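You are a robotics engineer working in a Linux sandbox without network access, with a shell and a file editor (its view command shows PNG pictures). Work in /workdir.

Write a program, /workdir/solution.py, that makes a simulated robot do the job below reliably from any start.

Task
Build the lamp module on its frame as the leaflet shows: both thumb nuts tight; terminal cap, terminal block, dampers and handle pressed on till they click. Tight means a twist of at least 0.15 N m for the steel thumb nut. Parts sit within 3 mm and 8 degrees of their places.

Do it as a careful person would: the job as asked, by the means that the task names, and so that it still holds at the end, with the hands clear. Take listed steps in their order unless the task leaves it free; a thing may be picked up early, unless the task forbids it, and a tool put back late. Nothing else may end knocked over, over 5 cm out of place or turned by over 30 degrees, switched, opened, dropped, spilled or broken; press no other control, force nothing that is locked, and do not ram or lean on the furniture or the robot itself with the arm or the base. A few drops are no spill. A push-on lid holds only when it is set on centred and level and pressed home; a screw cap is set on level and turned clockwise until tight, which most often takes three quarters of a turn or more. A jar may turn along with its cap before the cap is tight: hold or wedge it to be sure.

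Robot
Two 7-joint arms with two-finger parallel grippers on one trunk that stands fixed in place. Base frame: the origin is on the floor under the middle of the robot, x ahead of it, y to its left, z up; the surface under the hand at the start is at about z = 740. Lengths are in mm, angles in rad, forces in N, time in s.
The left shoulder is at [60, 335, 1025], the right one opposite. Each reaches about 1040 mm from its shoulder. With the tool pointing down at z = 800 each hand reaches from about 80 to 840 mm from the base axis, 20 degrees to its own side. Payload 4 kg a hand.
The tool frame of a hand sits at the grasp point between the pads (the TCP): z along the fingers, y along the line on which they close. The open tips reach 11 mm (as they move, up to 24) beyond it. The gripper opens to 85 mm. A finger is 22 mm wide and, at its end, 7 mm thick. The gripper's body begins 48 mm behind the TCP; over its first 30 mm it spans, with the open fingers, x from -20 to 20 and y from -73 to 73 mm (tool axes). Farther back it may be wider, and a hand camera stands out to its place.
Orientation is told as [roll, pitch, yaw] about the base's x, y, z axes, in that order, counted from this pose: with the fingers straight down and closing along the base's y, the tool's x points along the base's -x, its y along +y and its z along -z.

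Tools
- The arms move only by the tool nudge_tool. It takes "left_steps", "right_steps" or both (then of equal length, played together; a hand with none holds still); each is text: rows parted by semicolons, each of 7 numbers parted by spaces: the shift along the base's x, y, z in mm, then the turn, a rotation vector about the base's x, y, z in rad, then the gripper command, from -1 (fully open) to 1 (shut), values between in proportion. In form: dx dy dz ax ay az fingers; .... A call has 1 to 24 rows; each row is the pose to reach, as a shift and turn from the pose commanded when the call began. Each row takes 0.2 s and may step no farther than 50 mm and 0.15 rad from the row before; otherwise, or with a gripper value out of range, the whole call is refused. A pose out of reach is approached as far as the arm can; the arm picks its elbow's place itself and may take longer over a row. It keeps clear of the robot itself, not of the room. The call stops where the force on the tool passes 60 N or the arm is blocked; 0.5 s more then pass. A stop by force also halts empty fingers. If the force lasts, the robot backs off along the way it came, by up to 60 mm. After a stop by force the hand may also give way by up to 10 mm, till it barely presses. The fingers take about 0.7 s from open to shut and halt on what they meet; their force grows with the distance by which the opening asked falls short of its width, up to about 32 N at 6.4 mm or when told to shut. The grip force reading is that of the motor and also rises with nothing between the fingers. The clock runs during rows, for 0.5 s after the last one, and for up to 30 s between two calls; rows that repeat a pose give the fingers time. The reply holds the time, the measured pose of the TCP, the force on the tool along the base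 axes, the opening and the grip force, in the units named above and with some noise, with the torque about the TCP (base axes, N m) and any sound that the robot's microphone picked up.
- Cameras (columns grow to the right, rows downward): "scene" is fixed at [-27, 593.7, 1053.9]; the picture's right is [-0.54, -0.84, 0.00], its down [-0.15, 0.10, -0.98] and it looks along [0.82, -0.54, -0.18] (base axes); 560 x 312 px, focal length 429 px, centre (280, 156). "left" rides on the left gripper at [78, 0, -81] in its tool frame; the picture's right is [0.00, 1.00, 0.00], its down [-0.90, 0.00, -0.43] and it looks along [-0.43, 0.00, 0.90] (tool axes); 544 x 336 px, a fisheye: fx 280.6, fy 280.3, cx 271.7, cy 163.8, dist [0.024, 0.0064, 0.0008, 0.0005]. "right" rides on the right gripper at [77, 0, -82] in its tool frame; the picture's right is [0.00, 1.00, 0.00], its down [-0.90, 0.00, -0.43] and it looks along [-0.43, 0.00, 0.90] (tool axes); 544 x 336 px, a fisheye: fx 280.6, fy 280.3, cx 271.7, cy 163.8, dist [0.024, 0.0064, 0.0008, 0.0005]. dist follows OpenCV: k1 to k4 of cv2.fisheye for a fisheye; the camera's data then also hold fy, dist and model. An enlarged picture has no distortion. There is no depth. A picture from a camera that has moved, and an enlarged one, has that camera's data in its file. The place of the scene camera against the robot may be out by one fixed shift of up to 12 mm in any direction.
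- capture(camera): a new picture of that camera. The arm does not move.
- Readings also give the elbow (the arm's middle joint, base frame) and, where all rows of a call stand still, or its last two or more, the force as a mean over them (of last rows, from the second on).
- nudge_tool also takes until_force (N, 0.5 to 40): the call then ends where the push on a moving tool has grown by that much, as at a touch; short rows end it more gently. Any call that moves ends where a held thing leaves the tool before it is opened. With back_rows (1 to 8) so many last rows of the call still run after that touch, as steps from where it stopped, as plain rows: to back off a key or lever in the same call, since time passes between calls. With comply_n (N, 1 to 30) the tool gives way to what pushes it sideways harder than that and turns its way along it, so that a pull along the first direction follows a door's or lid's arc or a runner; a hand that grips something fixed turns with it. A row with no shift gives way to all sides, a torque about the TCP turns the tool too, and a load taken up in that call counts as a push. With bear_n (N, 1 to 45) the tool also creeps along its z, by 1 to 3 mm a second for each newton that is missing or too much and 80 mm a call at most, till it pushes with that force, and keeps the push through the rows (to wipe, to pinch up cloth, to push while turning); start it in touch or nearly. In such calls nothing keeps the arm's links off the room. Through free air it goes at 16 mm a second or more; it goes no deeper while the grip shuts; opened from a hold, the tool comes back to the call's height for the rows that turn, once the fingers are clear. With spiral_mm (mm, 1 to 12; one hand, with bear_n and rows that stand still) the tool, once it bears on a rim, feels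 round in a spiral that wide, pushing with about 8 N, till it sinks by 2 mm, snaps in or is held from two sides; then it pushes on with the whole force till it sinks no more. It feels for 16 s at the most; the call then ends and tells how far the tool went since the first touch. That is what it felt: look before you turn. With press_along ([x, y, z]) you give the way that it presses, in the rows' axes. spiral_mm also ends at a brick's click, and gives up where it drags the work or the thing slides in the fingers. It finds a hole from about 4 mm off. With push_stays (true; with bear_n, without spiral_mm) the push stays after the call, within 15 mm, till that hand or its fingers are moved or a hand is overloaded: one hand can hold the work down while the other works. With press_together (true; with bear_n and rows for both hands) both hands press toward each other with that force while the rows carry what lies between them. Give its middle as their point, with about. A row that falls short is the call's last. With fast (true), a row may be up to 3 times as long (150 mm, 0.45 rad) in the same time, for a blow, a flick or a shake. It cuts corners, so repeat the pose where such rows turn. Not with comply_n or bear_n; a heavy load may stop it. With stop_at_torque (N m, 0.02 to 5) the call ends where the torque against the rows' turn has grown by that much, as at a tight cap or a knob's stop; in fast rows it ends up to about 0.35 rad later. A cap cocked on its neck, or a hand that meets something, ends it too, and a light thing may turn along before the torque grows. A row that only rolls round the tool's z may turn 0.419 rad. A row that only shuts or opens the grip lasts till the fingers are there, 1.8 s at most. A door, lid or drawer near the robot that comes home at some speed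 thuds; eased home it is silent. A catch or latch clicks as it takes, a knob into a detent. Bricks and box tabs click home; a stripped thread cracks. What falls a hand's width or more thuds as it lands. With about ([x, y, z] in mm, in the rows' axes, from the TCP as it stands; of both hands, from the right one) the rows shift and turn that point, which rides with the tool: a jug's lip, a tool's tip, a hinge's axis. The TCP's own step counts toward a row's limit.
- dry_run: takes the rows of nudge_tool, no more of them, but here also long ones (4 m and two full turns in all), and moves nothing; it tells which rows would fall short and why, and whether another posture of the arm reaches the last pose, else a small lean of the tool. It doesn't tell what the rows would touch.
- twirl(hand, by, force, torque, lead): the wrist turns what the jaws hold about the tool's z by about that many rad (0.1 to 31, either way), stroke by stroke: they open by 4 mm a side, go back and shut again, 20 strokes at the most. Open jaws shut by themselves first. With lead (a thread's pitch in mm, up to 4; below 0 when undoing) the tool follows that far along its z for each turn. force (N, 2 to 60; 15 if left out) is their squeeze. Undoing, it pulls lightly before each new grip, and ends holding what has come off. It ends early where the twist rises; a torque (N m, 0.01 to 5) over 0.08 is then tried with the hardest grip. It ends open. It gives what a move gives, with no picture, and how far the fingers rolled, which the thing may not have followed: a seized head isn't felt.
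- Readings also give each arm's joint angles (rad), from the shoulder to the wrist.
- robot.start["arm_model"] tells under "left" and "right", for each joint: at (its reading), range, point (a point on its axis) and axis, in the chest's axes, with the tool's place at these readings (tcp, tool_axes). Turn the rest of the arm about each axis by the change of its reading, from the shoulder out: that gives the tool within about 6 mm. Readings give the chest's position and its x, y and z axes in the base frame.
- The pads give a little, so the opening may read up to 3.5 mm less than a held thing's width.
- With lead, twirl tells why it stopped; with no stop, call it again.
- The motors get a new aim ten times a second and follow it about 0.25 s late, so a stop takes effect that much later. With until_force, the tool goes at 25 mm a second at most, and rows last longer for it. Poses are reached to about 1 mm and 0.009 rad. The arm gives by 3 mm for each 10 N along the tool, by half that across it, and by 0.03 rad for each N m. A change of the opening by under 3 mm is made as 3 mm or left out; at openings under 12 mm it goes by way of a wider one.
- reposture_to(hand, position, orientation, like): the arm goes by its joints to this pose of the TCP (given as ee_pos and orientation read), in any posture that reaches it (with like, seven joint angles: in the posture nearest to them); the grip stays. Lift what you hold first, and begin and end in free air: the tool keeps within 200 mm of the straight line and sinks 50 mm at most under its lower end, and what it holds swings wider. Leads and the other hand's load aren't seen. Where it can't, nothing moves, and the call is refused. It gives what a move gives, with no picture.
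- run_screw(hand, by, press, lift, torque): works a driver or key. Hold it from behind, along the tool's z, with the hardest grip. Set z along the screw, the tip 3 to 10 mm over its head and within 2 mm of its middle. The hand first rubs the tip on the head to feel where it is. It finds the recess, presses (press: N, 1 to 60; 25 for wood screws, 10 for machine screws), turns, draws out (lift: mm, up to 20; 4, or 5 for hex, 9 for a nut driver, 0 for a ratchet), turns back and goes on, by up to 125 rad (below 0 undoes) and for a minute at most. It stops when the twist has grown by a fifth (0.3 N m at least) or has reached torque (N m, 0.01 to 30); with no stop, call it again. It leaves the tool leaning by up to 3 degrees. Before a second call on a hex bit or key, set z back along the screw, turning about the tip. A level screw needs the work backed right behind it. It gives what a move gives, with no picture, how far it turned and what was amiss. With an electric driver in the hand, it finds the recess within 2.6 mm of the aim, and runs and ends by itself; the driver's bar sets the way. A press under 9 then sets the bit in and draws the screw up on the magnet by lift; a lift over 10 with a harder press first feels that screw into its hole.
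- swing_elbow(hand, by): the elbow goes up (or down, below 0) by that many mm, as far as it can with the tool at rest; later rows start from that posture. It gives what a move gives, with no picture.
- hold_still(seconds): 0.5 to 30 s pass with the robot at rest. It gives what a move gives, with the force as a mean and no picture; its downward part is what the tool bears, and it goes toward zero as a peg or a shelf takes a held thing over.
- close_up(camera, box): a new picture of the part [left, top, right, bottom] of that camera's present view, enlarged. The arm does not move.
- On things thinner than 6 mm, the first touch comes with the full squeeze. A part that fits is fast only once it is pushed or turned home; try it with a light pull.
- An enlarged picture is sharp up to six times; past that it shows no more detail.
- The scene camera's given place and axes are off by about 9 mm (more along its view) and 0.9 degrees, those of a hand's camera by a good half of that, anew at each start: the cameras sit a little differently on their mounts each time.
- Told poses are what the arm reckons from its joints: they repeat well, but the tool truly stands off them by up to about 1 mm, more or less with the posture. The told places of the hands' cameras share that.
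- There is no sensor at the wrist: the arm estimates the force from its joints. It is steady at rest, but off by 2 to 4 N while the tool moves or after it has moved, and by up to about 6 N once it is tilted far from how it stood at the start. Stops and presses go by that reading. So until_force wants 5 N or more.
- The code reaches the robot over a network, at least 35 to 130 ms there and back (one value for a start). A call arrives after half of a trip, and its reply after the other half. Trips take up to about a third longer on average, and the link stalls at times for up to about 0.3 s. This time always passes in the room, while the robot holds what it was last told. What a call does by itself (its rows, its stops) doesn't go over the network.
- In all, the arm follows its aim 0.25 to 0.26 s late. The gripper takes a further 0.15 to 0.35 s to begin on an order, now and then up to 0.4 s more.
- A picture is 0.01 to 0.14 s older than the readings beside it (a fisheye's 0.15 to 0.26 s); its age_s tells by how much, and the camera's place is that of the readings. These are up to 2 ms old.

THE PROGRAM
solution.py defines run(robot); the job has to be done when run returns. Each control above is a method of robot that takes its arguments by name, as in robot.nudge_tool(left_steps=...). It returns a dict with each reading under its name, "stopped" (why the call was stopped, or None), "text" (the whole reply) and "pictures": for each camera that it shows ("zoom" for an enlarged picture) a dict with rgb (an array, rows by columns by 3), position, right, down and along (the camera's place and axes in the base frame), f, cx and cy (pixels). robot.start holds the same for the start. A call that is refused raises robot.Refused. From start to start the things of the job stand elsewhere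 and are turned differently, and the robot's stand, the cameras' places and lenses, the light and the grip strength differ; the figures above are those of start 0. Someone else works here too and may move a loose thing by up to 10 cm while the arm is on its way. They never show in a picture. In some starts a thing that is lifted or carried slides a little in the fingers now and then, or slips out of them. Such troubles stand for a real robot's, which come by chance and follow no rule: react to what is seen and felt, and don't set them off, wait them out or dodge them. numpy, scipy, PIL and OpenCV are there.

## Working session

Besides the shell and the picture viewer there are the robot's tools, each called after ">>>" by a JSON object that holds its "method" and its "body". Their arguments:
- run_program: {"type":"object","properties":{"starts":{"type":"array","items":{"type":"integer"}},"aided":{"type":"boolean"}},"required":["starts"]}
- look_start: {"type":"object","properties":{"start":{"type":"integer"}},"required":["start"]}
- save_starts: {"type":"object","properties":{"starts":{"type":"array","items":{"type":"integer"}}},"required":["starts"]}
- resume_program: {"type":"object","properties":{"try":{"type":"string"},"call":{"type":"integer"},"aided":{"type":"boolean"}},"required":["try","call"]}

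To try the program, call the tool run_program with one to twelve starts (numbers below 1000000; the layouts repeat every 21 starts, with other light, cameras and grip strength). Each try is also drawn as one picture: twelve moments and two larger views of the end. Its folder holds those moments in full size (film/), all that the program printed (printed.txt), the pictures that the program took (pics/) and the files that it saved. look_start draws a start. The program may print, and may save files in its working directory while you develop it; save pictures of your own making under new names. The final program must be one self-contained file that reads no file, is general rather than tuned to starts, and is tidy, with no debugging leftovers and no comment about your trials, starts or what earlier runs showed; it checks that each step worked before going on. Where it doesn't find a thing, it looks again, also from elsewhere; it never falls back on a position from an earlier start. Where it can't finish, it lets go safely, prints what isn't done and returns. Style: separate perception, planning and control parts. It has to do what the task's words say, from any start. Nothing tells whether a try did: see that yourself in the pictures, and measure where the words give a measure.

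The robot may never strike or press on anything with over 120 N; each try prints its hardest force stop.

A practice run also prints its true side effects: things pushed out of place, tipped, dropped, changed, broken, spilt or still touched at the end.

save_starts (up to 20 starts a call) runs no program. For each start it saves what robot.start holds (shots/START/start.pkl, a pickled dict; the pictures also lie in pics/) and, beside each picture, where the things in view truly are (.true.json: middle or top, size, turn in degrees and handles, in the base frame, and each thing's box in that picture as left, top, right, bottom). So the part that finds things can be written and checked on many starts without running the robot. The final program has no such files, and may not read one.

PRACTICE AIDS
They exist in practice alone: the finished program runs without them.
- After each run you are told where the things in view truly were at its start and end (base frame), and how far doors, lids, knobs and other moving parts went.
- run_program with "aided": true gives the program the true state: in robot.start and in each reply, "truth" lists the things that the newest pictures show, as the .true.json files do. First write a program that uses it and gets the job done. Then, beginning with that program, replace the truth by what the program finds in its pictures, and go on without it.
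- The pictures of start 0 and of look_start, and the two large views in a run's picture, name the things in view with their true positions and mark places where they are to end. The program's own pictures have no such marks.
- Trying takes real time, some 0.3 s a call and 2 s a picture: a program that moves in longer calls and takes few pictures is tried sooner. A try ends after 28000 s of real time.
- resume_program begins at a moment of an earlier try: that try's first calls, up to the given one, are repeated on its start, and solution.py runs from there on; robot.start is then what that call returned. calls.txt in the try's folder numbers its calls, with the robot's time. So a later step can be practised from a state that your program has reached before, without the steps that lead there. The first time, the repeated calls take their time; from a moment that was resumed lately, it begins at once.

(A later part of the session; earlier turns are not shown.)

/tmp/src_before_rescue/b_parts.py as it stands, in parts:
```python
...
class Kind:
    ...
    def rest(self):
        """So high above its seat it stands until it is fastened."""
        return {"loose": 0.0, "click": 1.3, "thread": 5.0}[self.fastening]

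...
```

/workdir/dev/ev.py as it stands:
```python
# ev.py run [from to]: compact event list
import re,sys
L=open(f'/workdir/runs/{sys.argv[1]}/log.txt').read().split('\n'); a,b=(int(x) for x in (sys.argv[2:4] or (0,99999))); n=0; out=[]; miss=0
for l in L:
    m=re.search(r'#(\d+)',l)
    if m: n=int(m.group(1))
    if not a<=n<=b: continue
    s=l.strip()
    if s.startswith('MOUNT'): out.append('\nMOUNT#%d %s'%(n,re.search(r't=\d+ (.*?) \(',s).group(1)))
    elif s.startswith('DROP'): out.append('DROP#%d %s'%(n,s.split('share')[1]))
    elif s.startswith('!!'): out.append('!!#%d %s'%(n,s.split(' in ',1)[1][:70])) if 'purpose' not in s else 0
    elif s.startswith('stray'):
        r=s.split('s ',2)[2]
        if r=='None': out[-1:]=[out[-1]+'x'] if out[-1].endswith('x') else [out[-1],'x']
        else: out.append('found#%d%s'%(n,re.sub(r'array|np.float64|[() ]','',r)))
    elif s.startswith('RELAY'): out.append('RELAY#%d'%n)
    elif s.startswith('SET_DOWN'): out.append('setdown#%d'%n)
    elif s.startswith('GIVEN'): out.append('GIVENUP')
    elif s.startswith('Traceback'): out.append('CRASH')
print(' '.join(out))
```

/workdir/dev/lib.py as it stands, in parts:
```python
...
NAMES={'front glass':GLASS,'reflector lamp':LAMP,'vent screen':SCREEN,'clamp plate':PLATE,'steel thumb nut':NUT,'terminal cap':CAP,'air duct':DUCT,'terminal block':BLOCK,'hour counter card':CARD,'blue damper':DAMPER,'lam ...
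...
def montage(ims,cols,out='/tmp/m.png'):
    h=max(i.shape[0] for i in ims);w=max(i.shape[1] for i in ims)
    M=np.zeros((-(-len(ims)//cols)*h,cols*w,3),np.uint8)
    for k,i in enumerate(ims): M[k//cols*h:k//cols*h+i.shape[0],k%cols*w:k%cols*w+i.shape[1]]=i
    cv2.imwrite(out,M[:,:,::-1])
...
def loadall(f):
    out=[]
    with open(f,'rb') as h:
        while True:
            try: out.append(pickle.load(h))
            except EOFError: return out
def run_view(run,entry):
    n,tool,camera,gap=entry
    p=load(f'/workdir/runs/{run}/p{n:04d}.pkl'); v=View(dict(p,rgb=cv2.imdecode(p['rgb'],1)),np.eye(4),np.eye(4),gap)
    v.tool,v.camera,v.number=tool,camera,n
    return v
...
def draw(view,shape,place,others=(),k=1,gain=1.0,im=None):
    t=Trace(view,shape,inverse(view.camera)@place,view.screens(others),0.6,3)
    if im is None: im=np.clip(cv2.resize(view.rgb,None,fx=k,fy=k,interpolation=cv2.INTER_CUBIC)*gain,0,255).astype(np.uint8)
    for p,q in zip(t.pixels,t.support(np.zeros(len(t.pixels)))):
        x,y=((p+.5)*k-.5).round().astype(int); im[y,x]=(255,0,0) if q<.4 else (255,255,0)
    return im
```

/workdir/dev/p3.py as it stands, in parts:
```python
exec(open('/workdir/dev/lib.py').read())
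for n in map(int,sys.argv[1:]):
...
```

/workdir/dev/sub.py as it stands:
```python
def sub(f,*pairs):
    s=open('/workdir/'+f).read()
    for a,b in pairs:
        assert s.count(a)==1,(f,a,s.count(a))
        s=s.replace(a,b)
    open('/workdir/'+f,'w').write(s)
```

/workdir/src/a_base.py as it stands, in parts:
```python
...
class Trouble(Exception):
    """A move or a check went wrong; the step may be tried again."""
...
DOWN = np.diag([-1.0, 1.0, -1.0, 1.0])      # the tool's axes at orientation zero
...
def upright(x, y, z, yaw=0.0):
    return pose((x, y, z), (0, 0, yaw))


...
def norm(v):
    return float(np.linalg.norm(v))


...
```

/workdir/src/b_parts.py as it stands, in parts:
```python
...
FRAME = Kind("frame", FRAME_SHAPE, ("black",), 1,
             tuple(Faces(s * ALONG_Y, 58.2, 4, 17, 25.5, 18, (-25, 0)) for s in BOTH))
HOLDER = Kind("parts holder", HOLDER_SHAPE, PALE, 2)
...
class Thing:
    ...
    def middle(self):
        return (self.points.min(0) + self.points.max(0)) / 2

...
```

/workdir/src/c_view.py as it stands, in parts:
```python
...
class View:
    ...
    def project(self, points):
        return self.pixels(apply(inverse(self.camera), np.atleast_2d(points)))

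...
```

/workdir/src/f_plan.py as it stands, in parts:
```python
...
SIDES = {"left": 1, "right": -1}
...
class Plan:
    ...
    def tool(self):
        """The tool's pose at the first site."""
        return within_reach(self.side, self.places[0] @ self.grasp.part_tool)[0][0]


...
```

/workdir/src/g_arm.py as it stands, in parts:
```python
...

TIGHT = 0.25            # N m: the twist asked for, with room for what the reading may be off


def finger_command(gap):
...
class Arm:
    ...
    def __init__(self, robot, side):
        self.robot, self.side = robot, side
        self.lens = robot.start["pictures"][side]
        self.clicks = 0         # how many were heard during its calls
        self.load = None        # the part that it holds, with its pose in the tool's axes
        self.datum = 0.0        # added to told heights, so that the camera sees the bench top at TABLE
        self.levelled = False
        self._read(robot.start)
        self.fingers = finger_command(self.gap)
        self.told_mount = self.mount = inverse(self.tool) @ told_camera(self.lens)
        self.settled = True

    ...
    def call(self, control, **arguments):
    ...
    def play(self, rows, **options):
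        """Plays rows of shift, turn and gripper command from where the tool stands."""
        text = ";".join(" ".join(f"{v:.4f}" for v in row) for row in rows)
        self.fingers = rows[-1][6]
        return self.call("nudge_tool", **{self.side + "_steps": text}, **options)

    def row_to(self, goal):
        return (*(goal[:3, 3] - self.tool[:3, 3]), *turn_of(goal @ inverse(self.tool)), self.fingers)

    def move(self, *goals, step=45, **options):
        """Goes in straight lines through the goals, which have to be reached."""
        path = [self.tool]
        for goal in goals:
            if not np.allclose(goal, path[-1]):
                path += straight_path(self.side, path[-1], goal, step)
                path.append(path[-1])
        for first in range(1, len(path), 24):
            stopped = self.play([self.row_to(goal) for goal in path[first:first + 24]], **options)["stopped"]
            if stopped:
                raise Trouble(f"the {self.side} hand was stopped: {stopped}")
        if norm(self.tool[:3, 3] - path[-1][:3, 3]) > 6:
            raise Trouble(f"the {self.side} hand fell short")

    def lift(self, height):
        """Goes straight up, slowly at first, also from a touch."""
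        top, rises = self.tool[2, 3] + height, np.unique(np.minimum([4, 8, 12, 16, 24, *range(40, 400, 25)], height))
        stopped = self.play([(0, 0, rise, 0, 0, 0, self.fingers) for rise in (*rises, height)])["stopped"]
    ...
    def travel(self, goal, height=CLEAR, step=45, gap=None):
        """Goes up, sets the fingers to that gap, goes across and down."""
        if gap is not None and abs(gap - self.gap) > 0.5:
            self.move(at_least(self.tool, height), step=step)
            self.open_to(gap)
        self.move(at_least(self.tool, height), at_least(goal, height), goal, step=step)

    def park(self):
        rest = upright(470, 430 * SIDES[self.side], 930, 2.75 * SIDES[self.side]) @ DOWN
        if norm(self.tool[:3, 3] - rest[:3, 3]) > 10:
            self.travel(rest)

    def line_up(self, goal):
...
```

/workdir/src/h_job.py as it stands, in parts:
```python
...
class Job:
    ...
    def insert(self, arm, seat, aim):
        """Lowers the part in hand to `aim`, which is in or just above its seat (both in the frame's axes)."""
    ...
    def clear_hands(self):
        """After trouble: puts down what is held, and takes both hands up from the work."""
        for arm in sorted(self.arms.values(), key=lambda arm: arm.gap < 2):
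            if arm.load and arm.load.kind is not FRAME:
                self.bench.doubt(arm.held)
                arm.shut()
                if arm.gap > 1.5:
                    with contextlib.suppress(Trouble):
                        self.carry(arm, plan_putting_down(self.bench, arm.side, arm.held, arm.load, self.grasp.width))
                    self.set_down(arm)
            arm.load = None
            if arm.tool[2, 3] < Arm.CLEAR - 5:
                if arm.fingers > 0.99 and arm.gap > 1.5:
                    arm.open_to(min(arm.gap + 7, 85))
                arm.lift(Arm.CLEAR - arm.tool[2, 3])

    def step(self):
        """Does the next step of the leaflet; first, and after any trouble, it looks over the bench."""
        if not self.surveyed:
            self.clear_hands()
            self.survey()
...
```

>>> {"method": "run_program", "body": {"starts": [74]}}

```text
start 74: the program ran to its end; ended at 42 s after 14 calls; force stops 0; side effects: none; picture: runs/026_start74/film.png
truly, at the start (base frame, mm): lamp frame middle [663.0, 42.0, 759.0], turned -86.0 degrees; front glass middle [640.0, 194.0, 745.0], turned -89.0 degrees; vent screen middle [748.0, -183.0, 762.0], turned 3.0 degrees; vent screen middle [750.0, -218.0, 762.0], turned 3.0 degrees; reflector lamp middle [737.0, 197.0, 768.0], turned -80.0 degrees; clamp plate middle [735.0, 298.0, 747.0], turned -80.0 degrees; air duct middle [751.0, -255.0, 764.0], turned 3.0 degrees; hour counter card middle [753.0, -292.0, 762.0], turned 3.0 degrees; steel thumb nut middle [570.0, 242.0, 755.0], turned -74.0 degrees; blue damper middle [576.0, -4.0, 748.0], turned -63.0 degrees; steel thumb nut middle [572.0, 296.0, 755.0], turned -81.0 degrees; blue damper middle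 [676.0, -127.0, 748.0], turned -86.0 degrees; terminal cap middle [752.0, 104.0, 748.0], turned -123.0 degrees; terminal block middle [708.0, -74.0, 752.0], turned -80.0 degrees; lamp handle middle [661.0, -265.0, 759.0], turned -112.0 degrees; slotted parts holder middle [750.0, -238.0, 748.0], turned -87.0 degrees
truly, at the end (base frame, mm): lamp frame middle [663.0, 42.0, 759.0], turned -86.0 degrees; front glass middle [640.0, 194.0, 745.0], turned -89.0 degrees; vent screen middle [748.0, -183.0, 762.0], turned 3.0 degrees; vent screen middle [750.0, -218.0, 762.0], turned 3.0 degrees; reflector lamp middle [737.0, 197.0, 768.0], turned -80.0 degrees; clamp plate middle [735.0, 298.0, 747.0], turned -80.0 degrees; air duct middle [751.0, -255.0, 764.0], turned 3.0 degrees; hour counter card middle [753.0, -292.0, 762.0], turned 3.0 degrees; steel thumb nut middle [570.0, 242.0, 755.0], turned -74.0 degrees; blue damper middle [576.0, -4.0, 748.0], turned -63.0 degrees; steel thumb nut middle [572.0, 296.0, 755.0], turned -81.0 degrees; blue damper middle [676.0, -127.0, 748.0], turned -86.0 degrees; terminal cap middle [752.0, 104.0, 748.0], turned -123.0 degrees; terminal block middle [708.0, -74.0, 752.0], turned -80.0 degrees; lamp handle middle [661.0, -265.0, 759.0], turned -112.0 degrees; slotted parts holder middle [750.0, -238.0, 748.0], turned -87.0 degrees
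park left [-0.286, 0.394, -0.059, 1.761, 0.028, 0.991, 0.609] [212.9, 381.1, 1412.9] [469.7, 430.2, 930.8] [0.002, -0.003, 2.747] t 7.7 None
again left [-0.288, 0.396, -0.068, 1.761, 0.037, 0.988, 0.599] [214.0, 381.0, 1413.0] [470.4, 430.0, 930.0] [-0.002, -0.004, 2.748] t 14.8 None
rep left [-0.665, 0.468, -0.6, 1.749, 0.3, 1.025, 0.349] [203.1, 450.1, 1402.0] [469.6, 430.1, 929.5] [0.003, -0.003, 2.747] t 16.9 None
again left [-0.675, 0.466, -0.618, 1.752, 0.311, 1.021, 0.333] [201.0, 451.0, 1402.1] [470.4, 430.1, 930.5] [0.0, 0.001, 2.753] t 24.0 None
rep right [-0.658, 0.466, -0.597, 1.749, 0.302, 1.025, 0.337] [203.1, -449.0, 1402.1] [469.7, -429.7, 930.3] [0.0, -0.004, -2.756] t 33.5 None
again right [-0.658, 0.463, -0.593, 1.752, 0.302, 1.018, 0.346] [202.0, -448.1, 1403.1] [470.3, -430.0, 929.7] [0.002, -0.002, -2.749] t 41.8 None
```

```bash
cd /workdir && python3 - <<'E'
import sys; sys.path.insert(0,'/workdir/dev')
from sub import sub
sub('src/g_arm.py',
('''TIGHT = 0.25            # N m: the twist asked for, with room for what the reading may be off
''','''TIGHT = 0.25            # N m: the twist asked for, with room for what the reading may be off
POSTURE = [-0.6, 0.45, -0.5, 1.75, 0.25, 1.0, 0.4]      # joint angles at rest: the elbow up and a little outward
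'''),
('''        self.levelled = False
''','''        self.levelled = False
        self.in_posture = False
'''),
('''        for first in range(1, len(path), 24):
            stopped = self.play([self.row_to(goal) for goal in path[first:first + 24]], **options)["stopped"]
            if stopped:
                raise Trouble(f"the {self.side} hand was stopped: {stopped}")
        if norm(self.tool[:3, 3] - path[-1][:3, 3]) > 6:
            raise Trouble(f"the {self.side} hand fell short")
''','''        for first in range(1, len(path), 24):
            stretch = path[first:first + 24]
            stopped = self.play([self.row_to(goal) for goal in stretch], **options)["stopped"]
            if stopped:
                raise Trouble(f"the {self.side} hand was stopped: {stopped}")
            short = self.row_to(stretch[-1])
            if norm(short[:3]) > 6 or norm(short[3:6]) > 0.1:
                self.in_posture = False
                raise Trouble(f"the {self.side} hand fell short")
'''),
('''        rest = upright(470, 430 * SIDES[self.side], 930, 2.75 * SIDES[self.side]) @ DOWN
        if norm(self.tool[:3, 3] - rest[:3, 3]) > 10:
            self.travel(rest)
''','''        """Goes to rest.  Where its posture is in doubt, it goes by its joints into the one that the planning counts on."""
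        spot, yaw = [470, 430 * SIDES[self.side], 930], 2.75 * SIDES[self.side]
        if not self.in_posture:
            self.in_posture = True
            self.lift(max(spot[2] - self.tool[2, 3], 4))
            self.call("reposture_to", hand=self.side, position=spot, orientation=[0, 0, yaw], like=POSTURE)
        elif norm(self.tool[:3, 3] - spot) > 10:
            self.travel(upright(*spot, yaw) @ DOWN)
'''))
sub('src/h_job.py',
('''                arm.lift(Arm.CLEAR - arm.tool[2, 3])

''','''                arm.lift(Arm.CLEAR - arm.tool[2, 3])
        for arm in self.arms.values():
            if not arm.in_posture:
                arm.park()

'''))
E
cat src/e_stray.py; python3 dev/ev.py 024_start79 500 900; dev/log.sh 024_start79 200 | awk '/^MOUNT.*card/{c++} c>=1' | head -32
```

```text
# ======================================================================================================
# Perception: a part that has been pushed or has fallen, and may lie anyhow
# ======================================================================================================

STRAY_REACH = 24        # so far from the spot that is looked at it may lie
PERCHES = {FRAME: 14, HOLDER: 14, PLATE: 28}        # about so high it lies on these


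def stray_spots(views, kind, bench):
    """Where the kind's colours show apart from all that is known, the largest patches first."""
    known = [thing.points for thing in bench.things() if {*thing.kind.colours} & {*kind.colours}]
    known += bench.backdrop.bodies if bench.backdrop else []
    found = []
    for view in views:
        for blot in view.blots(kind.colours, 3, 7, view.cover(known, 4)):
            rim = view.at_height(blot, TABLE + 8)
            area = cv2.contourArea(rim[:, :2].astype(np.float32))
            if area > 35 and np.ptp(rim, axis=0).max() < 2 * np.ptp(kind.shape.points, axis=0).max() + 25:
                found.append((area * (1 if view.contains(blot).all() else 0.2), rim.mean(0)))
    return [spot for _, spot in sorted(found, key=lambda patch: -patch[0])]


def leads_to(kind, bench, views):
    """Poses near which a missing part may lie, the likeliest first: where it was seen, where its colours show, the stands."""
    spots = stray_spots(views, kind, bench)[:12]
    spots += [apply(stand.place, (x, y, 0)) for stand in bench.stands() for y in (-22, 22) for x in (-66, -22, 22, 66)]
    leads = [lead for lead in bench.leads if lead.kind is kind]
    for spot in spots:
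        if all(norm(spot[:2] - lead.middle[:2]) > 0.7 * STRAY_REACH for lead in leads):
            leads.append(Thing(kind, upright(*spot[:2], TABLE)))
    return leads


def shifts_of(place, shifts):
    """Shifts along the base's axes, as changes of a pose."""
    changes = np.tile(np.eye(4), (len(shifts), 1, 1))
    changes[:, :3, 3] = shifts @ place[:3, :3]
    return changes


def lying_guesses(view, kind, spot, tip, floor):
    """The poses round a spot that a view from above suggests for a part which is tipped so."""
    shifts = grid((STRAY_REACH, 1.5), (STRAY_REACH, 1.5), (0, 1))
    tint = cv2.blur(view.mask(kind.colours).astype(np.float32), (15, 15))
    tried = []
    for yaw in headings(kind, tip):
        place = upright(*spot[:2], floor, yaw) @ kind.lying(tip)
        scores = match_edges(view, kind.shape, inverse(view.camera) @ place, shifts_of(place, shifts), 1.0)
        inside = np.vstack([(body.mean(0) + body[::len(body) // 6]) / 2 for body in kind.shape.bodies[:3]])
        pixels = view.project((apply(place, inside) + shifts[:, None]).reshape(-1, 3)).reshape(len(shifts), -1, 2)
        scores *= 0.1 + sample(tint, pixels).mean(1)
        for _ in range(3):
            best = scores.argmax()
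            tried.append((scores[best], pose(shifts[best]) @ place))
            scores[np.linalg.norm(shifts - shifts[best], axis=1) < 8] = 0
    return distinct(kind, sorted(tried, key=lambda guess: -guess[0]), 8, 4)


def settle(views, kind, place, others):
    """Lets a rough pose shift, rise and tilt, less from round to round, to where its edges suit the views best."""
    scatter = np.random.default_rng(0).normal(size=(1500, 6)) * [2.5, 2.5, 7, 0.2, 0.2, 0.08]
    scatter *= np.linspace(0, 1.3, len(scatter))[:, None]
    for share in (1, 0.7, 0.45, 0.25):
        about = pose(apply(place, kind.centre))
        changes = inverse(place) @ about @ poses(share * scatter) @ inverse(about) @ place
        scores = sum(match_edges(view, kind.shape, inverse(view.camera) @ place, changes, 0.5 + share, view.screens(others))
                     for view in views)
        place = place @ changes[scores.argmax()]
    return locate(views, kind.shape, place, [2, 2, 2, 0.1, 0.1, 0.1], others, about=pose(apply(place, kind.centre)))[0]


def is_possible(views, thing, things):
    """Whether a part may lie so: with its colours in the views, and not sunk into the bench top or the other things."""
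    inner = apply(thing.place, np.vstack([(body + body.mean(0)) / 2 for body in thing.kind.shape.bodies]))
    return (thing.kind.lowest(thing.place) > TABLE - 3.5 and np.mean([colour_share(view, thing) for view in views]) > 0.25
            and all(norm(thing.middle - other.middle) > 8 for other in things if other.kind is thing.kind)
            and not any(other.kind.shape.holds(apply(inverse(other.place), inner), 2) for other in things))


def evidence(views, thing, others):
    """How much more of the thing's edges the views show than chance would, in mm, and the share of them that they show.

    Each view may be off a little, as the arms don't quite agree.
    """
    shape, surplus, borne, count = thing.kind.shape, 0.0, 0.0, 1.0
    for view in views:
        place = locate([view], shape, thing.place, [0.8] * 3 + [0.01] * 3, others, about=pose(thing.middle), reach_mm=2.4)[0]
        trace, whole = (Trace(view, shape, inverse(view.camera) @ place, screens, 0.6) for screens in (view.screens(others), ()))
        support = trace.support(np.zeros(len(trace.edges)))
        surplus += (support - 0.4).sum() * 6 / trace.scale
        borne, count = borne + support.sum(), count + max(len(support), 0.4 * len(whole.edges))
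    return surplus, borne / count


def look_alikes(thing):
    """The part turned over about its centre in the ways that leave its outline much as it is."""
    kind, centre = thing.kind, pose(thing.kind.centre)
    size = np.ptp(kind.shape.points, axis=0)
    turns = [pose(turn=(angle, 0, 0)) for angle in np.arange(4) * np.pi / 2]
    return [Thing(kind, thing.place @ centre @ turn @ inverse(centre)) for turn in turns if norm(np.abs(turn[:3, :3]) @ size - size) < 2.5]


def squared_up(thing):
    """The handiest of the poses that look alike, and flat on the bench top if it is nearly so."""
    kind, place = thing.kind, thing.place
    if kind in (GLASS, SCREEN) and place[2, 2] < 0:
        place = place @ pose(2 * kind.centre, OVER)
    if kind.is_round:
        place = upright(*place[:3, 3], np.arctan2(place[1, 2], place[0, 2])) @ pose(turn=(0, tilt_of(place), 0))
    for tip, way in itertools.product((STANDING, *kind.tips), kind.turns):
        off = place @ way @ inverse(kind.lying(tip))
        if tilt_of(off) < 0.06 and off[2, 3] < TABLE + 1.5:
            return upright(*apply(place, kind.centre)[:2], TABLE, yaw_of(off)) @ kind.lying(tip)
    return raised(place, max(TABLE - kind.lowest(place), 0))


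def find_stray(views, lead, things):
    """The part that lies near a lead, or None.  The first view is from above, the others from the sides."""
    kind, spot = lead.kind, lead.middle
    things = [thing for thing in things if norm(thing.middle[:2] - spot[:2]) < 130]
    others = [thing.solid for thing in things]
    floors = {0} | {PERCHES.get(thing.kind, 0) for thing in things if overlaps(thing, lead, 20)}
    tips = [STANDING, *kind.tips]
    if len(floors) > 1:
        tips += [tuple(share * np.array(tip)) for tip in kind.tips if tip != OVER for share in (0.5, 1.5)]
    guesses = [guess for tip in tips for floor in floors for guess in lying_guesses(views[0], kind, spot, tip, TABLE + floor)]
    guesses = [(1, lead.place)] + sorted(guesses, key=lambda guess: -guess[0])[:20]
    guesses = distinct(kind, [(score, settle(views, kind, place, others)) for score, place in guesses], 1.5, 20)
    settled = [Thing(kind, place) for _, place in guesses if is_possible(views, Thing(kind, place), things)]
    if not settled:
        return None

    def best(tried):
        return max(((*evidence(views, thing, others), thing) for thing in tried), key=lambda sighting: sighting[0])

    _, support, thing = best(look_alikes(best(settled)[2]))
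    return Thing(kind, squared_up(thing)) if support > 0.56 else None

MOUNT#500 terminal block 
MOUNT#541 hour counter card !!#553 insert: the right hand was stopped: stopped in row 17 (right hand): th found#653[724.1,-198.4,753.1],90.0 
MOUNT#653 hour counter card RELAY#653 !!#653 relay: no way is found to take the hour counter card 
MOUNT#685 hour counter card RELAY#685 !!#685 relay: no way is found to take the hour counter card 
MOUNT#718 hour counter card RELAY#718 !!#718 relay: no way is found to take the hour counter card 
MOUNT#751 hour counter card RELAY#751 !!#751 relay: no way is found to take the hour counter card 
MOUNT#784 hour counter card RELAY#784 !!#784 relay: no way is found to take the hour counter card 
MOUNT#817 hour counter card RELAY#817 !!#817 relay: no way is found to take the hour counter card 
MOUNT#850 hour counter card RELAY#850 !!#850 relay: no way is found to take the hour counter card
MOUNT #541 t=1097 hour counter card (76.00 -20.00 6.00 | 0.000 0.000 1.571)
  BRING #541 t=1097 hour counter card (76.00 -20.00 6.00 | 0.000 0.000 1.571)
  GRIP #541 t=1097 hour counter card(775.05 -279.86 747.77 | -0.000 0.000 0.357) plan[right w22 tip[ 0. -2. 18.] lean0.18 c2.3]
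    load #551 (-1.07 0.28 42.38 | 0.181 -0.002 1.550)
  INSERT #551 t=1114 right (76.00 -20.00 6.00 | 0.000 0.000 1.571) (76.00 -20.00 6.00 | 0.000 -0.000 1.571)
      #553 t=1119.9 r {} pos=[717.3, -171.9, 882.2] yaw=3.058 F=[-0.1, -1.2, 1.4] gap=0.0 ['row 17 (right hand): the held thing left the tool; the commanded pose is now the measured one']
!! TROUBLE #553 in insert: the right hand was stopped: row 17 (right hand): the held thing left the tool; the commanded pose is now the measured one
  CLEAR_HANDS #553 t=1120
SURVEY #554 t=1121
    seen frame 683,38; holder 755,-228; damper 567,-83; handle 544,-133; damper 530,-96 missing ['hour counter card'] leads [('hour counter card', [720.0, -173.0, 854.0]), ('hour counter card', [774.0
    seen frame 683,38; holder 755,-228; damper 567,-83; handle 544,-133; damper 530,-96 missing ['hour counter card'] leads [('hour counter card', [720.0, -173.0, 854.0]), ('hour counter card', [774.0
  INSPECT #636 t=1208 hour counter card(718.55 -173.05 839.73 | 0.126 0.009 -1.656)
    stray #653 views 5 20s (array([ 724.1, -198.4,  753.1]), np.float64(90.0))
  inspect -> hour counter card(737.62 -194.63 753.12 | -0.964 -0.267 -1.732)
MOUNT #653 t=1239 hour counter card (76.00 -20.00 6.00 | 0.000 0.000 1.571)
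  BRING #653 t=1239 hour counter card (76.00 -20.00 6.00 | 0.000 0.000 1.571)
  RELAY #653 t=1239 hour counter card(737.62 -194.63 753.12 | -0.964 -0.267 -1.732)
!! TROUBLE #653 in relay: no way is found to take the hour counter card
  CLEAR_HANDS #653 t=1239
SURVEY #654 t=1260
    seen frame 682,37; holder 755,-228; damper 567,-83; handle 544,-133; damper 530,-96; card 738,-195 tilt 1.6 missing [] leads []
MOUNT #685 t=1295 hour counter card (76.00 -20.00 6.00 | 0.000 0.000 1.571)
  BRING #685 t=1295 hour counter card (76.00 -20.00 6.00 | 0.000 0.000 1.571)
  RELAY #685 t=1295 hour counter card(737.62 -194.63 753.12 | -0.964 -0.267 -1.732)
!! TROUBLE #685 in relay: no way is found to take the hour counter card
  CLEAR_HANDS #685 t=1295
SURVEY #686 t=1298
    seen frame 682,37; holder 755,-228; damper 567,-83; handle 544,-133; damper 530,-96; card 738,-195 tilt 1.6 missing [] leads []
MOUNT #718 t=1336 hour counter card (76.00 -20.00 6.00 | 0.000 0.000 1.571)
  BRING #718 t=1336 hour counter card (76.00 -20.00 6.00 | 0.000 0.000 1.571)
  RELAY #718 t=1336 hour counter card(737.62 -194.63 753.12 | -0.964 -0.267 -1.732)
!! TROUBLE #718 in relay: no way is found to take the hour counter card
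```

```bash
cd /workdir && cat src/e_recognise.py; cat dev/s3.py
```

```text
# ======================================================================================================
# Perception: which thing stands where
# ======================================================================================================

LEAST_SCORE = 0.47      # of a sighting that counts


def patches(view, colours):
    """Convex outlines of the patches of these colours that lie wholly in view, with bench top round them."""
    for blot in view.blots(colours, 3, 5):
        if cv2.contourArea(blot) < 60 or not view.contains(blot).all():
            continue
        hull, blank = cv2.convexHull(blot), np.zeros(view.colours.shape, np.uint8)
        rim = view.colours[cv2.polylines(blank.copy(), [hull], True, 1, 13) > cv2.fillConvexPoly(blank, hull, 1)]
        if (rim == 0).mean() > 0.35 and (rim < 0).mean() < 0.1:
            yield hull[:, 0].astype(np.float32)


def centroid(outline):
    moments = cv2.moments(outline)
    return np.array([moments["m10"], moments["m01"]]) / moments["m00"]


def lay_over(view, patch, points, place):
    """Shifts a pose level until the points' outline is centred on the patch.  Returns it with their overlap (0 to 1)."""
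    outline = view.outline(apply(place, points))
    ends = view.at_height([centroid(outline), centroid(patch)], apply(place, points.mean(0))[2])
    outline = (outline + centroid(patch) - centroid(outline)).astype(np.float32)
    shared = cv2.intersectConvexConvex(outline, patch)[0]
    return pose(ends[1] - ends[0]) @ place, shared / (cv2.contourArea(outline) + cv2.contourArea(patch) - shared)


def headings(kind, tip):
    """The yaws that are tried for a part which is tipped so."""
    ways = kind.ways if tip in (STANDING, OVER) else 1
    return [0.0] if ways == ROUND else np.arange(0, 2 * np.pi / ways - 0.01, np.pi / 24)


def peaks(scores):
    """The places of the local maxima in a ring of scores, the highest first."""
    return [k for k in np.argsort(-scores) if scores[k] >= max(scores[k - 1], scores[(k + 1) % len(scores)])]


def outline_guesses(views, kind):
    """Upright poses in which the kind's outline matches a patch of its colours, as (overlap, pose), the best first."""
    points = kind.shape.points[ConvexHull(kind.shape.points).vertices]
    guesses = []
    for view in views:
        for patch in patches(view, kind.colours):
            spot = view.at_height(centroid(patch), TABLE + 8)[0]
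            tried = [lay_over(view, patch, points, upright(*spot[:2], TABLE, yaw)) for yaw in headings(kind, STANDING)]
            shares = np.array([share for _, share in tried])
            guesses += [tried[k][::-1] for k in peaks(shares) if shares[k] > max(shares.max() - 0.08, 0.55)]
    return sorted(guesses, key=lambda guess: -guess[0])


def alike(kind, a, b, within):
    """Whether two poses of a part are about the same."""
    return norm(a[:3, 3] - b[:3, 3]) < within and min(norm(turn_of(inverse(a) @ b @ way)) for way in kind.turns) < 0.3


def distinct(kind, guesses, within, most):
    """The first of these (score, pose) that are not alike."""
    kept = []
    for score, place in guesses:
        if len(kept) < most and not any(alike(kind, place, earlier, within) for _, earlier in kept):
            kept.append((score, place))
    return kept


def best_views(views, thing, count=2):
    """The views that show the thing whole, and most nearly from above."""
    def rating(view):
        pixels = view.project(thing.points)
        shown = view.contains(pixels)
        columns, rows = pixels[shown].astype(int).T
        return (view.colours[rows, columns] >= 0).sum() / len(pixels) - norm((view.camera[:2, 3] - thing.place[:2, 3])) / 1500

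    ranked = sorted(views, key=rating, reverse=True)
    return ranked[:1] + [view for view in ranked[1:count] if rating(view) > 0.75]


def colour_share(view, thing):
    """How much of what the thing covers in the view has its colours."""
    covered = view.cover([apply(thing.place, body) for body in thing.kind.shape.bodies]) & (view.colours >= 0)
    return (view.mask(thing.kind.colours) & covered).sum() / max(covered.sum(), 1)


def examine(views, kind, place, doubt, others=()):
    """Fits a guessed pose that may be off by `doubt`.  Returns how well edges and colours bear it out, and the thing."""
    near = best_views(views, Thing(kind, place))
    turn = 0.0 if kind.is_round else doubt / 45
    place, support = locate(near, kind.shape, place, [doubt, doubt, 1, 0.003, 0.003, turn + 1e-4], others,
                            search=plane_search(doubt, turn), reach_mm=2.4 if doubt > 2 else 1.2)
    score = support * min(colour_share(near[0], Thing(kind, place)) / 0.25, 1)
    if kind is FRAME and near[0].mask(["yellow"])[near[0].cover([apply(place, circle(*LABEL, 6))])].any():
        score += 0.2
    return score, Thing(kind, place)


def sightings(views, kind):
    """Things of this kind that stand on the bench top, as (score, thing)."""
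    return [(score * overlap, thing) for overlap, place in distinct(kind, outline_guesses(views, kind), 6, 10)
            for score, thing in [examine(views, kind, place, 4.5)]]


def slot_sightings(views, holder, kinds):
    """The parts in the holder's slots, as (score, thing).  Turns the holder's record the way round that suits them best."""
    ways = [(place, [examine(views, kind, place @ slot, 1.0, [(HOLDER_SHAPE, place)]) for kind, slot in SLOTS if kind in kinds])
            for place in holder.place @ HOLDER.turns]
    holder.place, found = max(ways, key=lambda way: sum(max(score - 0.4, 0) for score, _ in way[1]))
    return found


def overlaps(a, b, margin=2):
    """Whether the middle of one thing lies over the other."""
    return any(cv2.pointPolygonTest(cv2.convexHull(p.points[:, :2].astype(np.float32)), tuple(q.middle[:2]), True) > -margin
               for p, q in ((a, b), (b, a)))


def choose(found, kinds, taken=()):
    """The best sightings that don't overlap, at most as many of each kind as `kinds` lists."""
    chosen = []
    for score, thing in sorted(found, key=lambda sighting: -sighting[0]):
        wanted = kinds.count(thing.kind) > [other.kind for other in chosen].count(thing.kind)
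        if score > LEAST_SCORE and wanted and not any(overlaps(thing, other) for other in [*taken, *chosen]):
            chosen.append(thing)
    return chosen


def find_backdrop(views, things):
    """Wedges that stand for the leaflet and whatever else big rises behind the work, or None."""
    spots = [np.empty((0, 3))]
    for view in views:
        for blot in view.blots(COLOURS, 5, 1, view.cover([thing.points for thing in things], 9)):
            points = view.at_height(blot, TABLE)
            if cv2.contourArea(blot) > 4000 and points[:, 0].min() > 750:
                spots.append(points)
    spots = np.vstack(spots)
    feet = [(spots[np.abs(spots[:, 1] - y) < 20, 0].min(), y) for y in np.unique((spots[:, 1] / 20).round()) * 20]
    wedges = [np.array([(x + back, y + 10 * s, TABLE + up) for s in BOTH for back, up in ((0, 0), (90, 230), (200, 230), (200, 0))])
              for x, y in feet]
    return Shape(wedges) if wedges else None


class Bench:
    """What is known of the bench: the frame, what is built on it, and what stands round it."""

    def __init__(self):
        self.frame = self.holder = self.backdrop = None
        self.loose = []
        self.leads = []         # parts whose pose is in doubt, the latest first
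        self.built = []         # kinds with their poses in the frame's axes

    def stands(self):
        return [thing for thing in (self.frame, self.holder) if thing]

    def mounted(self):
        return [Thing(kind, self.frame.place @ seat) for kind, seat in self.built]

    def things(self):
        return self.stands() + self.mounted() + self.loose

    def solids(self, spot, without=None, reach=230):
        """All that stands within reach of a spot, as shapes with their poses."""
        near = [thing.solid for thing in self.things() if thing is not without and norm(thing.middle[:2] - spot[:2]) < reach]
        return near + ([(self.backdrop, np.eye(4))] if self.backdrop else [])

    def place_frame(self, place):
        """Records a new pose of the frame, and so of what lies on it."""
        self.frame = self.frame or Thing(FRAME, place)
        for thing in self.loose:
            if overlaps(thing, self.frame):
                thing.place = place @ inverse(self.frame.place) @ thing.place
        self.frame.place = place

    def doubt(self, thing):
        """Takes a part off the record and keeps its pose as a lead."""
        self.loose = [other for other in self.loose if other is not thing]
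        self.leads = [thing] + [other for other in self.leads if other is not thing]

    def missing(self, kinds):
        missing = list(kinds)
        for thing in self.loose:
            missing.remove(thing.kind)
        return missing

    def recognise(self, views, kinds, wary):
        """Brings the record up to date.  When wary, parts that show where none was recorded count only as leads."""
        frames = sightings(views, FRAME)
        if self.frame:
            frames = [(score + 0.1 * np.cos(yaw_of(thing.place) - yaw_of(self.frame.place)), thing) for score, thing in frames]
        stands = {thing.kind: thing for thing in choose(frames + sightings(views, HOLDER), [FRAME, HOLDER])}
        if FRAME in stands:
            self.place_frame(stands[FRAME].place)
        self.holder = stands.get(HOLDER, self.holder)
        checks = [examine(views, thing.kind, thing.place, 1.5, self.solids(thing.middle, thing, 130)) for thing in self.loose]
        for thing, (score, _) in zip(self.loose, checks):
            if score < LEAST_SCORE:
                self.doubt(thing)
        seen = choose(slot_sightings(views, self.holder, kinds), self.missing(kinds), self.loose) if self.holder else []
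        missing = self.missing(kinds)
        for thing in seen:
            missing.remove(thing.kind)
        seen += choose([found for kind in set(missing) for found in sightings(views, kind)], missing, self.stands() + self.loose)
        if wary:
            self.leads = seen + self.leads
        else:
            self.loose += seen
        self.backdrop = find_backdrop(views, self.things() + seen)
# details of chosen stray cases: fit from the true pose, with overlays
exec(open('/workdir/dev/lib.py').read())
KINDS={k.name:k for k in [FRAME,HOLDER,*NAMES.values()]}
S=load('/tmp/strays_set.pkl'); ims=[]
for i in map(int,sys.argv[1:]):
    s=S[i]; kind=KINDS[s['lead'][0]]; lead=Thing(kind,s['lead'][1]); things=[Thing(KINDS[n],p) for n,p in s['things']]
    views=[run_view(s['run'],e) for e in s['views']]; t=s['truth']; c=np.array(t['centre'])
    others = [thing.solid for thing in things if norm(thing.middle[:2] - c[:2]) < 130]
    best=None
    for tip in [STANDING,*kind.tips]:
        if abs(np.degrees(norm(tip))-t["tilt"])>30: continue
        for _,g in lying_guesses(views[0],kind,c,tip,t['foot_top_z'][0]):
            th=Thing(kind,settle(views,kind,g,others)); e=evidence(views,th,others)
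            if best is None or e[0]>best[0][0]: best=(e,th)
    e,th=best
    print(i,kind.name,t['centre'],t['tilt'],'fit',th.middle.round(1),np.degrees(tilt_of(th.place)).round(),'ev',np.round(e,2),'per view',[round(evidence([v],th,others)[1],2) for v in views],'colour',[round(colour_share(v,th),2) for v in views],'low',round(kind.lowest(th.place),1))
    for k in range(5):
        if k>=len(views): ims.append(np.zeros((10,10,3),np.uint8)); continue
        v=views[k]; p=v.project(c)[0]; r=int(28*v.focal[0]/norm(v.camera[:3,3]-c)); z=max(1,round(130/r))
        im=draw(v,kind.shape,th.place,others,k=z)
        ims.append(cv2.resize(cv2.getRectSubPix(im,(2*r*z,2*r*z),tuple(map(float,p*z))),(260,260),interpolation=cv2.INTER_AREA))
montage(ims,5)
```

```bash
cd /workdir && cat > dev/s7.py <<'E'
# s7.py run n : overlays of the stray found at call n
exec(open('/workdir/dev/lib.py').read())
KINDS={k.name:k for k in [FRAME,HOLDER,*NAMES.values()]}
run=sys.argv[1]; ims=[]
for n in map(int,sys.argv[2:]):
    s=[s for s in loadall(f'/workdir/runs/{run}/strays.pkl') if s['n']==n][0]
    kind=KINDS[s['lead'][0]]; things=[Thing(KINDS[n],p) for n,p in s['things']]
    th=Thing(kind,s['found'] if s['found'] is not None else s['lead'][1]); c=th.middle
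    others=[t.solid for t in things if norm(t.middle[:2]-c[:2])<130]
    for k in range(5):
        if k>=len(s['views']): ims.append(np.zeros((10,10,3),np.uint8)); continue
        v=run_view(run,s['views'][k]); p=v.project(c)[0]; r=int(36*v.focal[0]/norm(v.camera[:3,3]-c)); z=max(1,round(150/r))
        im=draw(v,kind.shape,th.place,others,k=z)
        ims.append(cv2.resize(cv2.getRectSubPix(im,(2*r*z,2*r*z),tuple(map(float,p*z))),(300,300),interpolation=cv2.INTER_AREA))
montage(ims,5)
E
python3 dev/s7.py 024_start79 653
```

```text
(no output)
```

View /tmp/m.png

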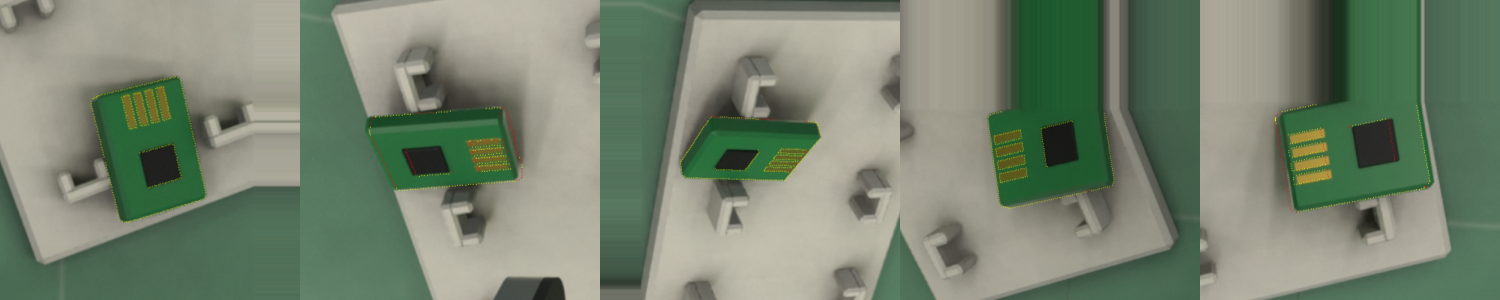

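```bash
cd /workdir && cat src/a_base.py | sed -n 1,135p
```

```text
"""Builds the lamp module on its frame, in the order of the leaflet.

Lengths are in mm, angles in rad, forces in N.  A pose is a 4 x 4 matrix; `a_b` is the pose of b in a's axes.
"""
import contextlib
import dataclasses
import functools
import itertools

import cv2
import numpy as np
from scipy.spatial import ConvexHull, cKDTree
from scipy.spatial.transform import Rotation


class Trouble(Exception):
    """A move or a check went wrong; the step may be tried again."""


# ======================================================================================================
# Geometry
# ======================================================================================================

UP = np.array([0.0, 0.0, 1.0])
DOWN = np.diag([-1.0, 1.0, -1.0, 1.0])      # the tool's axes at orientation zero


def pose(shift=(0, 0, 0), turn=(0, 0, 0)):
    """Pose from a shift and a rotation vector."""
    m = np.eye(4)
    m[:3, :3] = cv2.Rodrigues(np.array(turn, float))[0]
    m[:3, 3] = shift
    return m


def poses(values):
    """Poses from rows of three shifts and a rotation vector."""
    m = np.tile(np.eye(4), (len(values), 1, 1))
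    m[:, :3, :3], m[:, :3, 3] = Rotation.from_rotvec(values[:, 3:]).as_matrix(), values[:, :3]
    return m


def upright(x, y, z, yaw=0.0):
    return pose((x, y, z), (0, 0, yaw))


def raised(m, height):
    return pose((0, 0, height)) @ m


def at_least(m, height):
    return raised(m, max(height - m[2, 3], 0))


def inverse(m):
    out = np.eye(4)
    out[:3, :3] = m[:3, :3].T
    out[:3, 3] = -m[:3, :3].T @ m[:3, 3]
    return out


def apply(m, points):
    return np.asarray(points, float) @ m[:3, :3].T + m[:3, 3]


def turn_of(m):
    return Rotation.from_matrix(m[:3, :3]).as_rotvec()


def yaw_of(m):
    return np.arctan2(m[..., 1, 0] - m[..., 0, 1], m[..., 0, 0] + m[..., 1, 1])


def tilt_of(m):
    return np.arccos(np.clip(m[..., 2, 2], -1, 1))


def wrap(angle, period=2 * np.pi):
    return (angle + period / 2) % period - period / 2


def norm(v):
    return float(np.linalg.norm(v))


def grid(*ranges):
    """All combinations of values from ranges given as (half width, step)."""
    return np.array(list(itertools.product(*[np.arange(-(half // step), half // step + 0.5) * step
                                             for half, step in ranges])))


def box(x0, x1, y0, y1, z0, z1, bevel=0.0):
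    """Corner points of a box whose edges are bevelled."""
    low, high = np.minimum([x0, y0, z0], [x1, y1, z1]), np.maximum([x0, y0, z0], [x1, y1, z1])
    signs = np.array(list(itertools.product((-1, 1), repeat=3)), float)
    middle, half = (low + high) / 2, (high - low) / 2
    if not bevel:
        return middle + signs * half
    return np.vstack([middle + signs * (half - bevel * (1 - axis)) for axis in np.eye(3)])


def circle(x, y, z, radius, n=32):
    a = np.arange(n) * 2 * np.pi / n
    return np.column_stack([x + radius * np.cos(a), y + radius * np.sin(a), np.full(n, z)])


def lathe(x, y, profile, n=32):
    """Points of an upright round body; profile lists (radius, height)."""
    return np.vstack([circle(x, y, z, r, n) for r, z in profile])


def rectangle(x0, x1, y0, y1, z):
    return np.array([[x0, y0, z], [x1, y0, z], [x1, y1, z], [x0, y1, z]], float)


def panel(x0, x1, y, z0, z1):
    """An upright rectangle that faces away from the plane y = 0."""
    return np.array([[x0, y, z0], [x0, y, z1], [x1, y, z1], [x1, y, z0]], float)[::int(np.sign(y))]


class Shape:
    """A rigid thing: convex solids that show edges, flat marks on it, and solids that only hide things."""

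    def __init__(self, solids=(), marks=(), hidden=(), creases=True):
        self.points = np.vstack([*solids, *marks, *hidden])
        self.bodies, self.planes, self.balls = [*solids, *hidden], [], []
        edges, first = [], 0
        for number, points in enumerate(solids):
            edges += self._solid_edges(self._add_solid(points), first, number, creases)
            first += len(points)
        for points in marks:
            facing = np.cross(points[1] - points[0], points[2] - points[1])
            facing /= norm(facing)
            edges += [(first + i, first + (i + 1) % len(points), -1, True, facing, facing) for i in range(len(points))]
            first += len(points)
```

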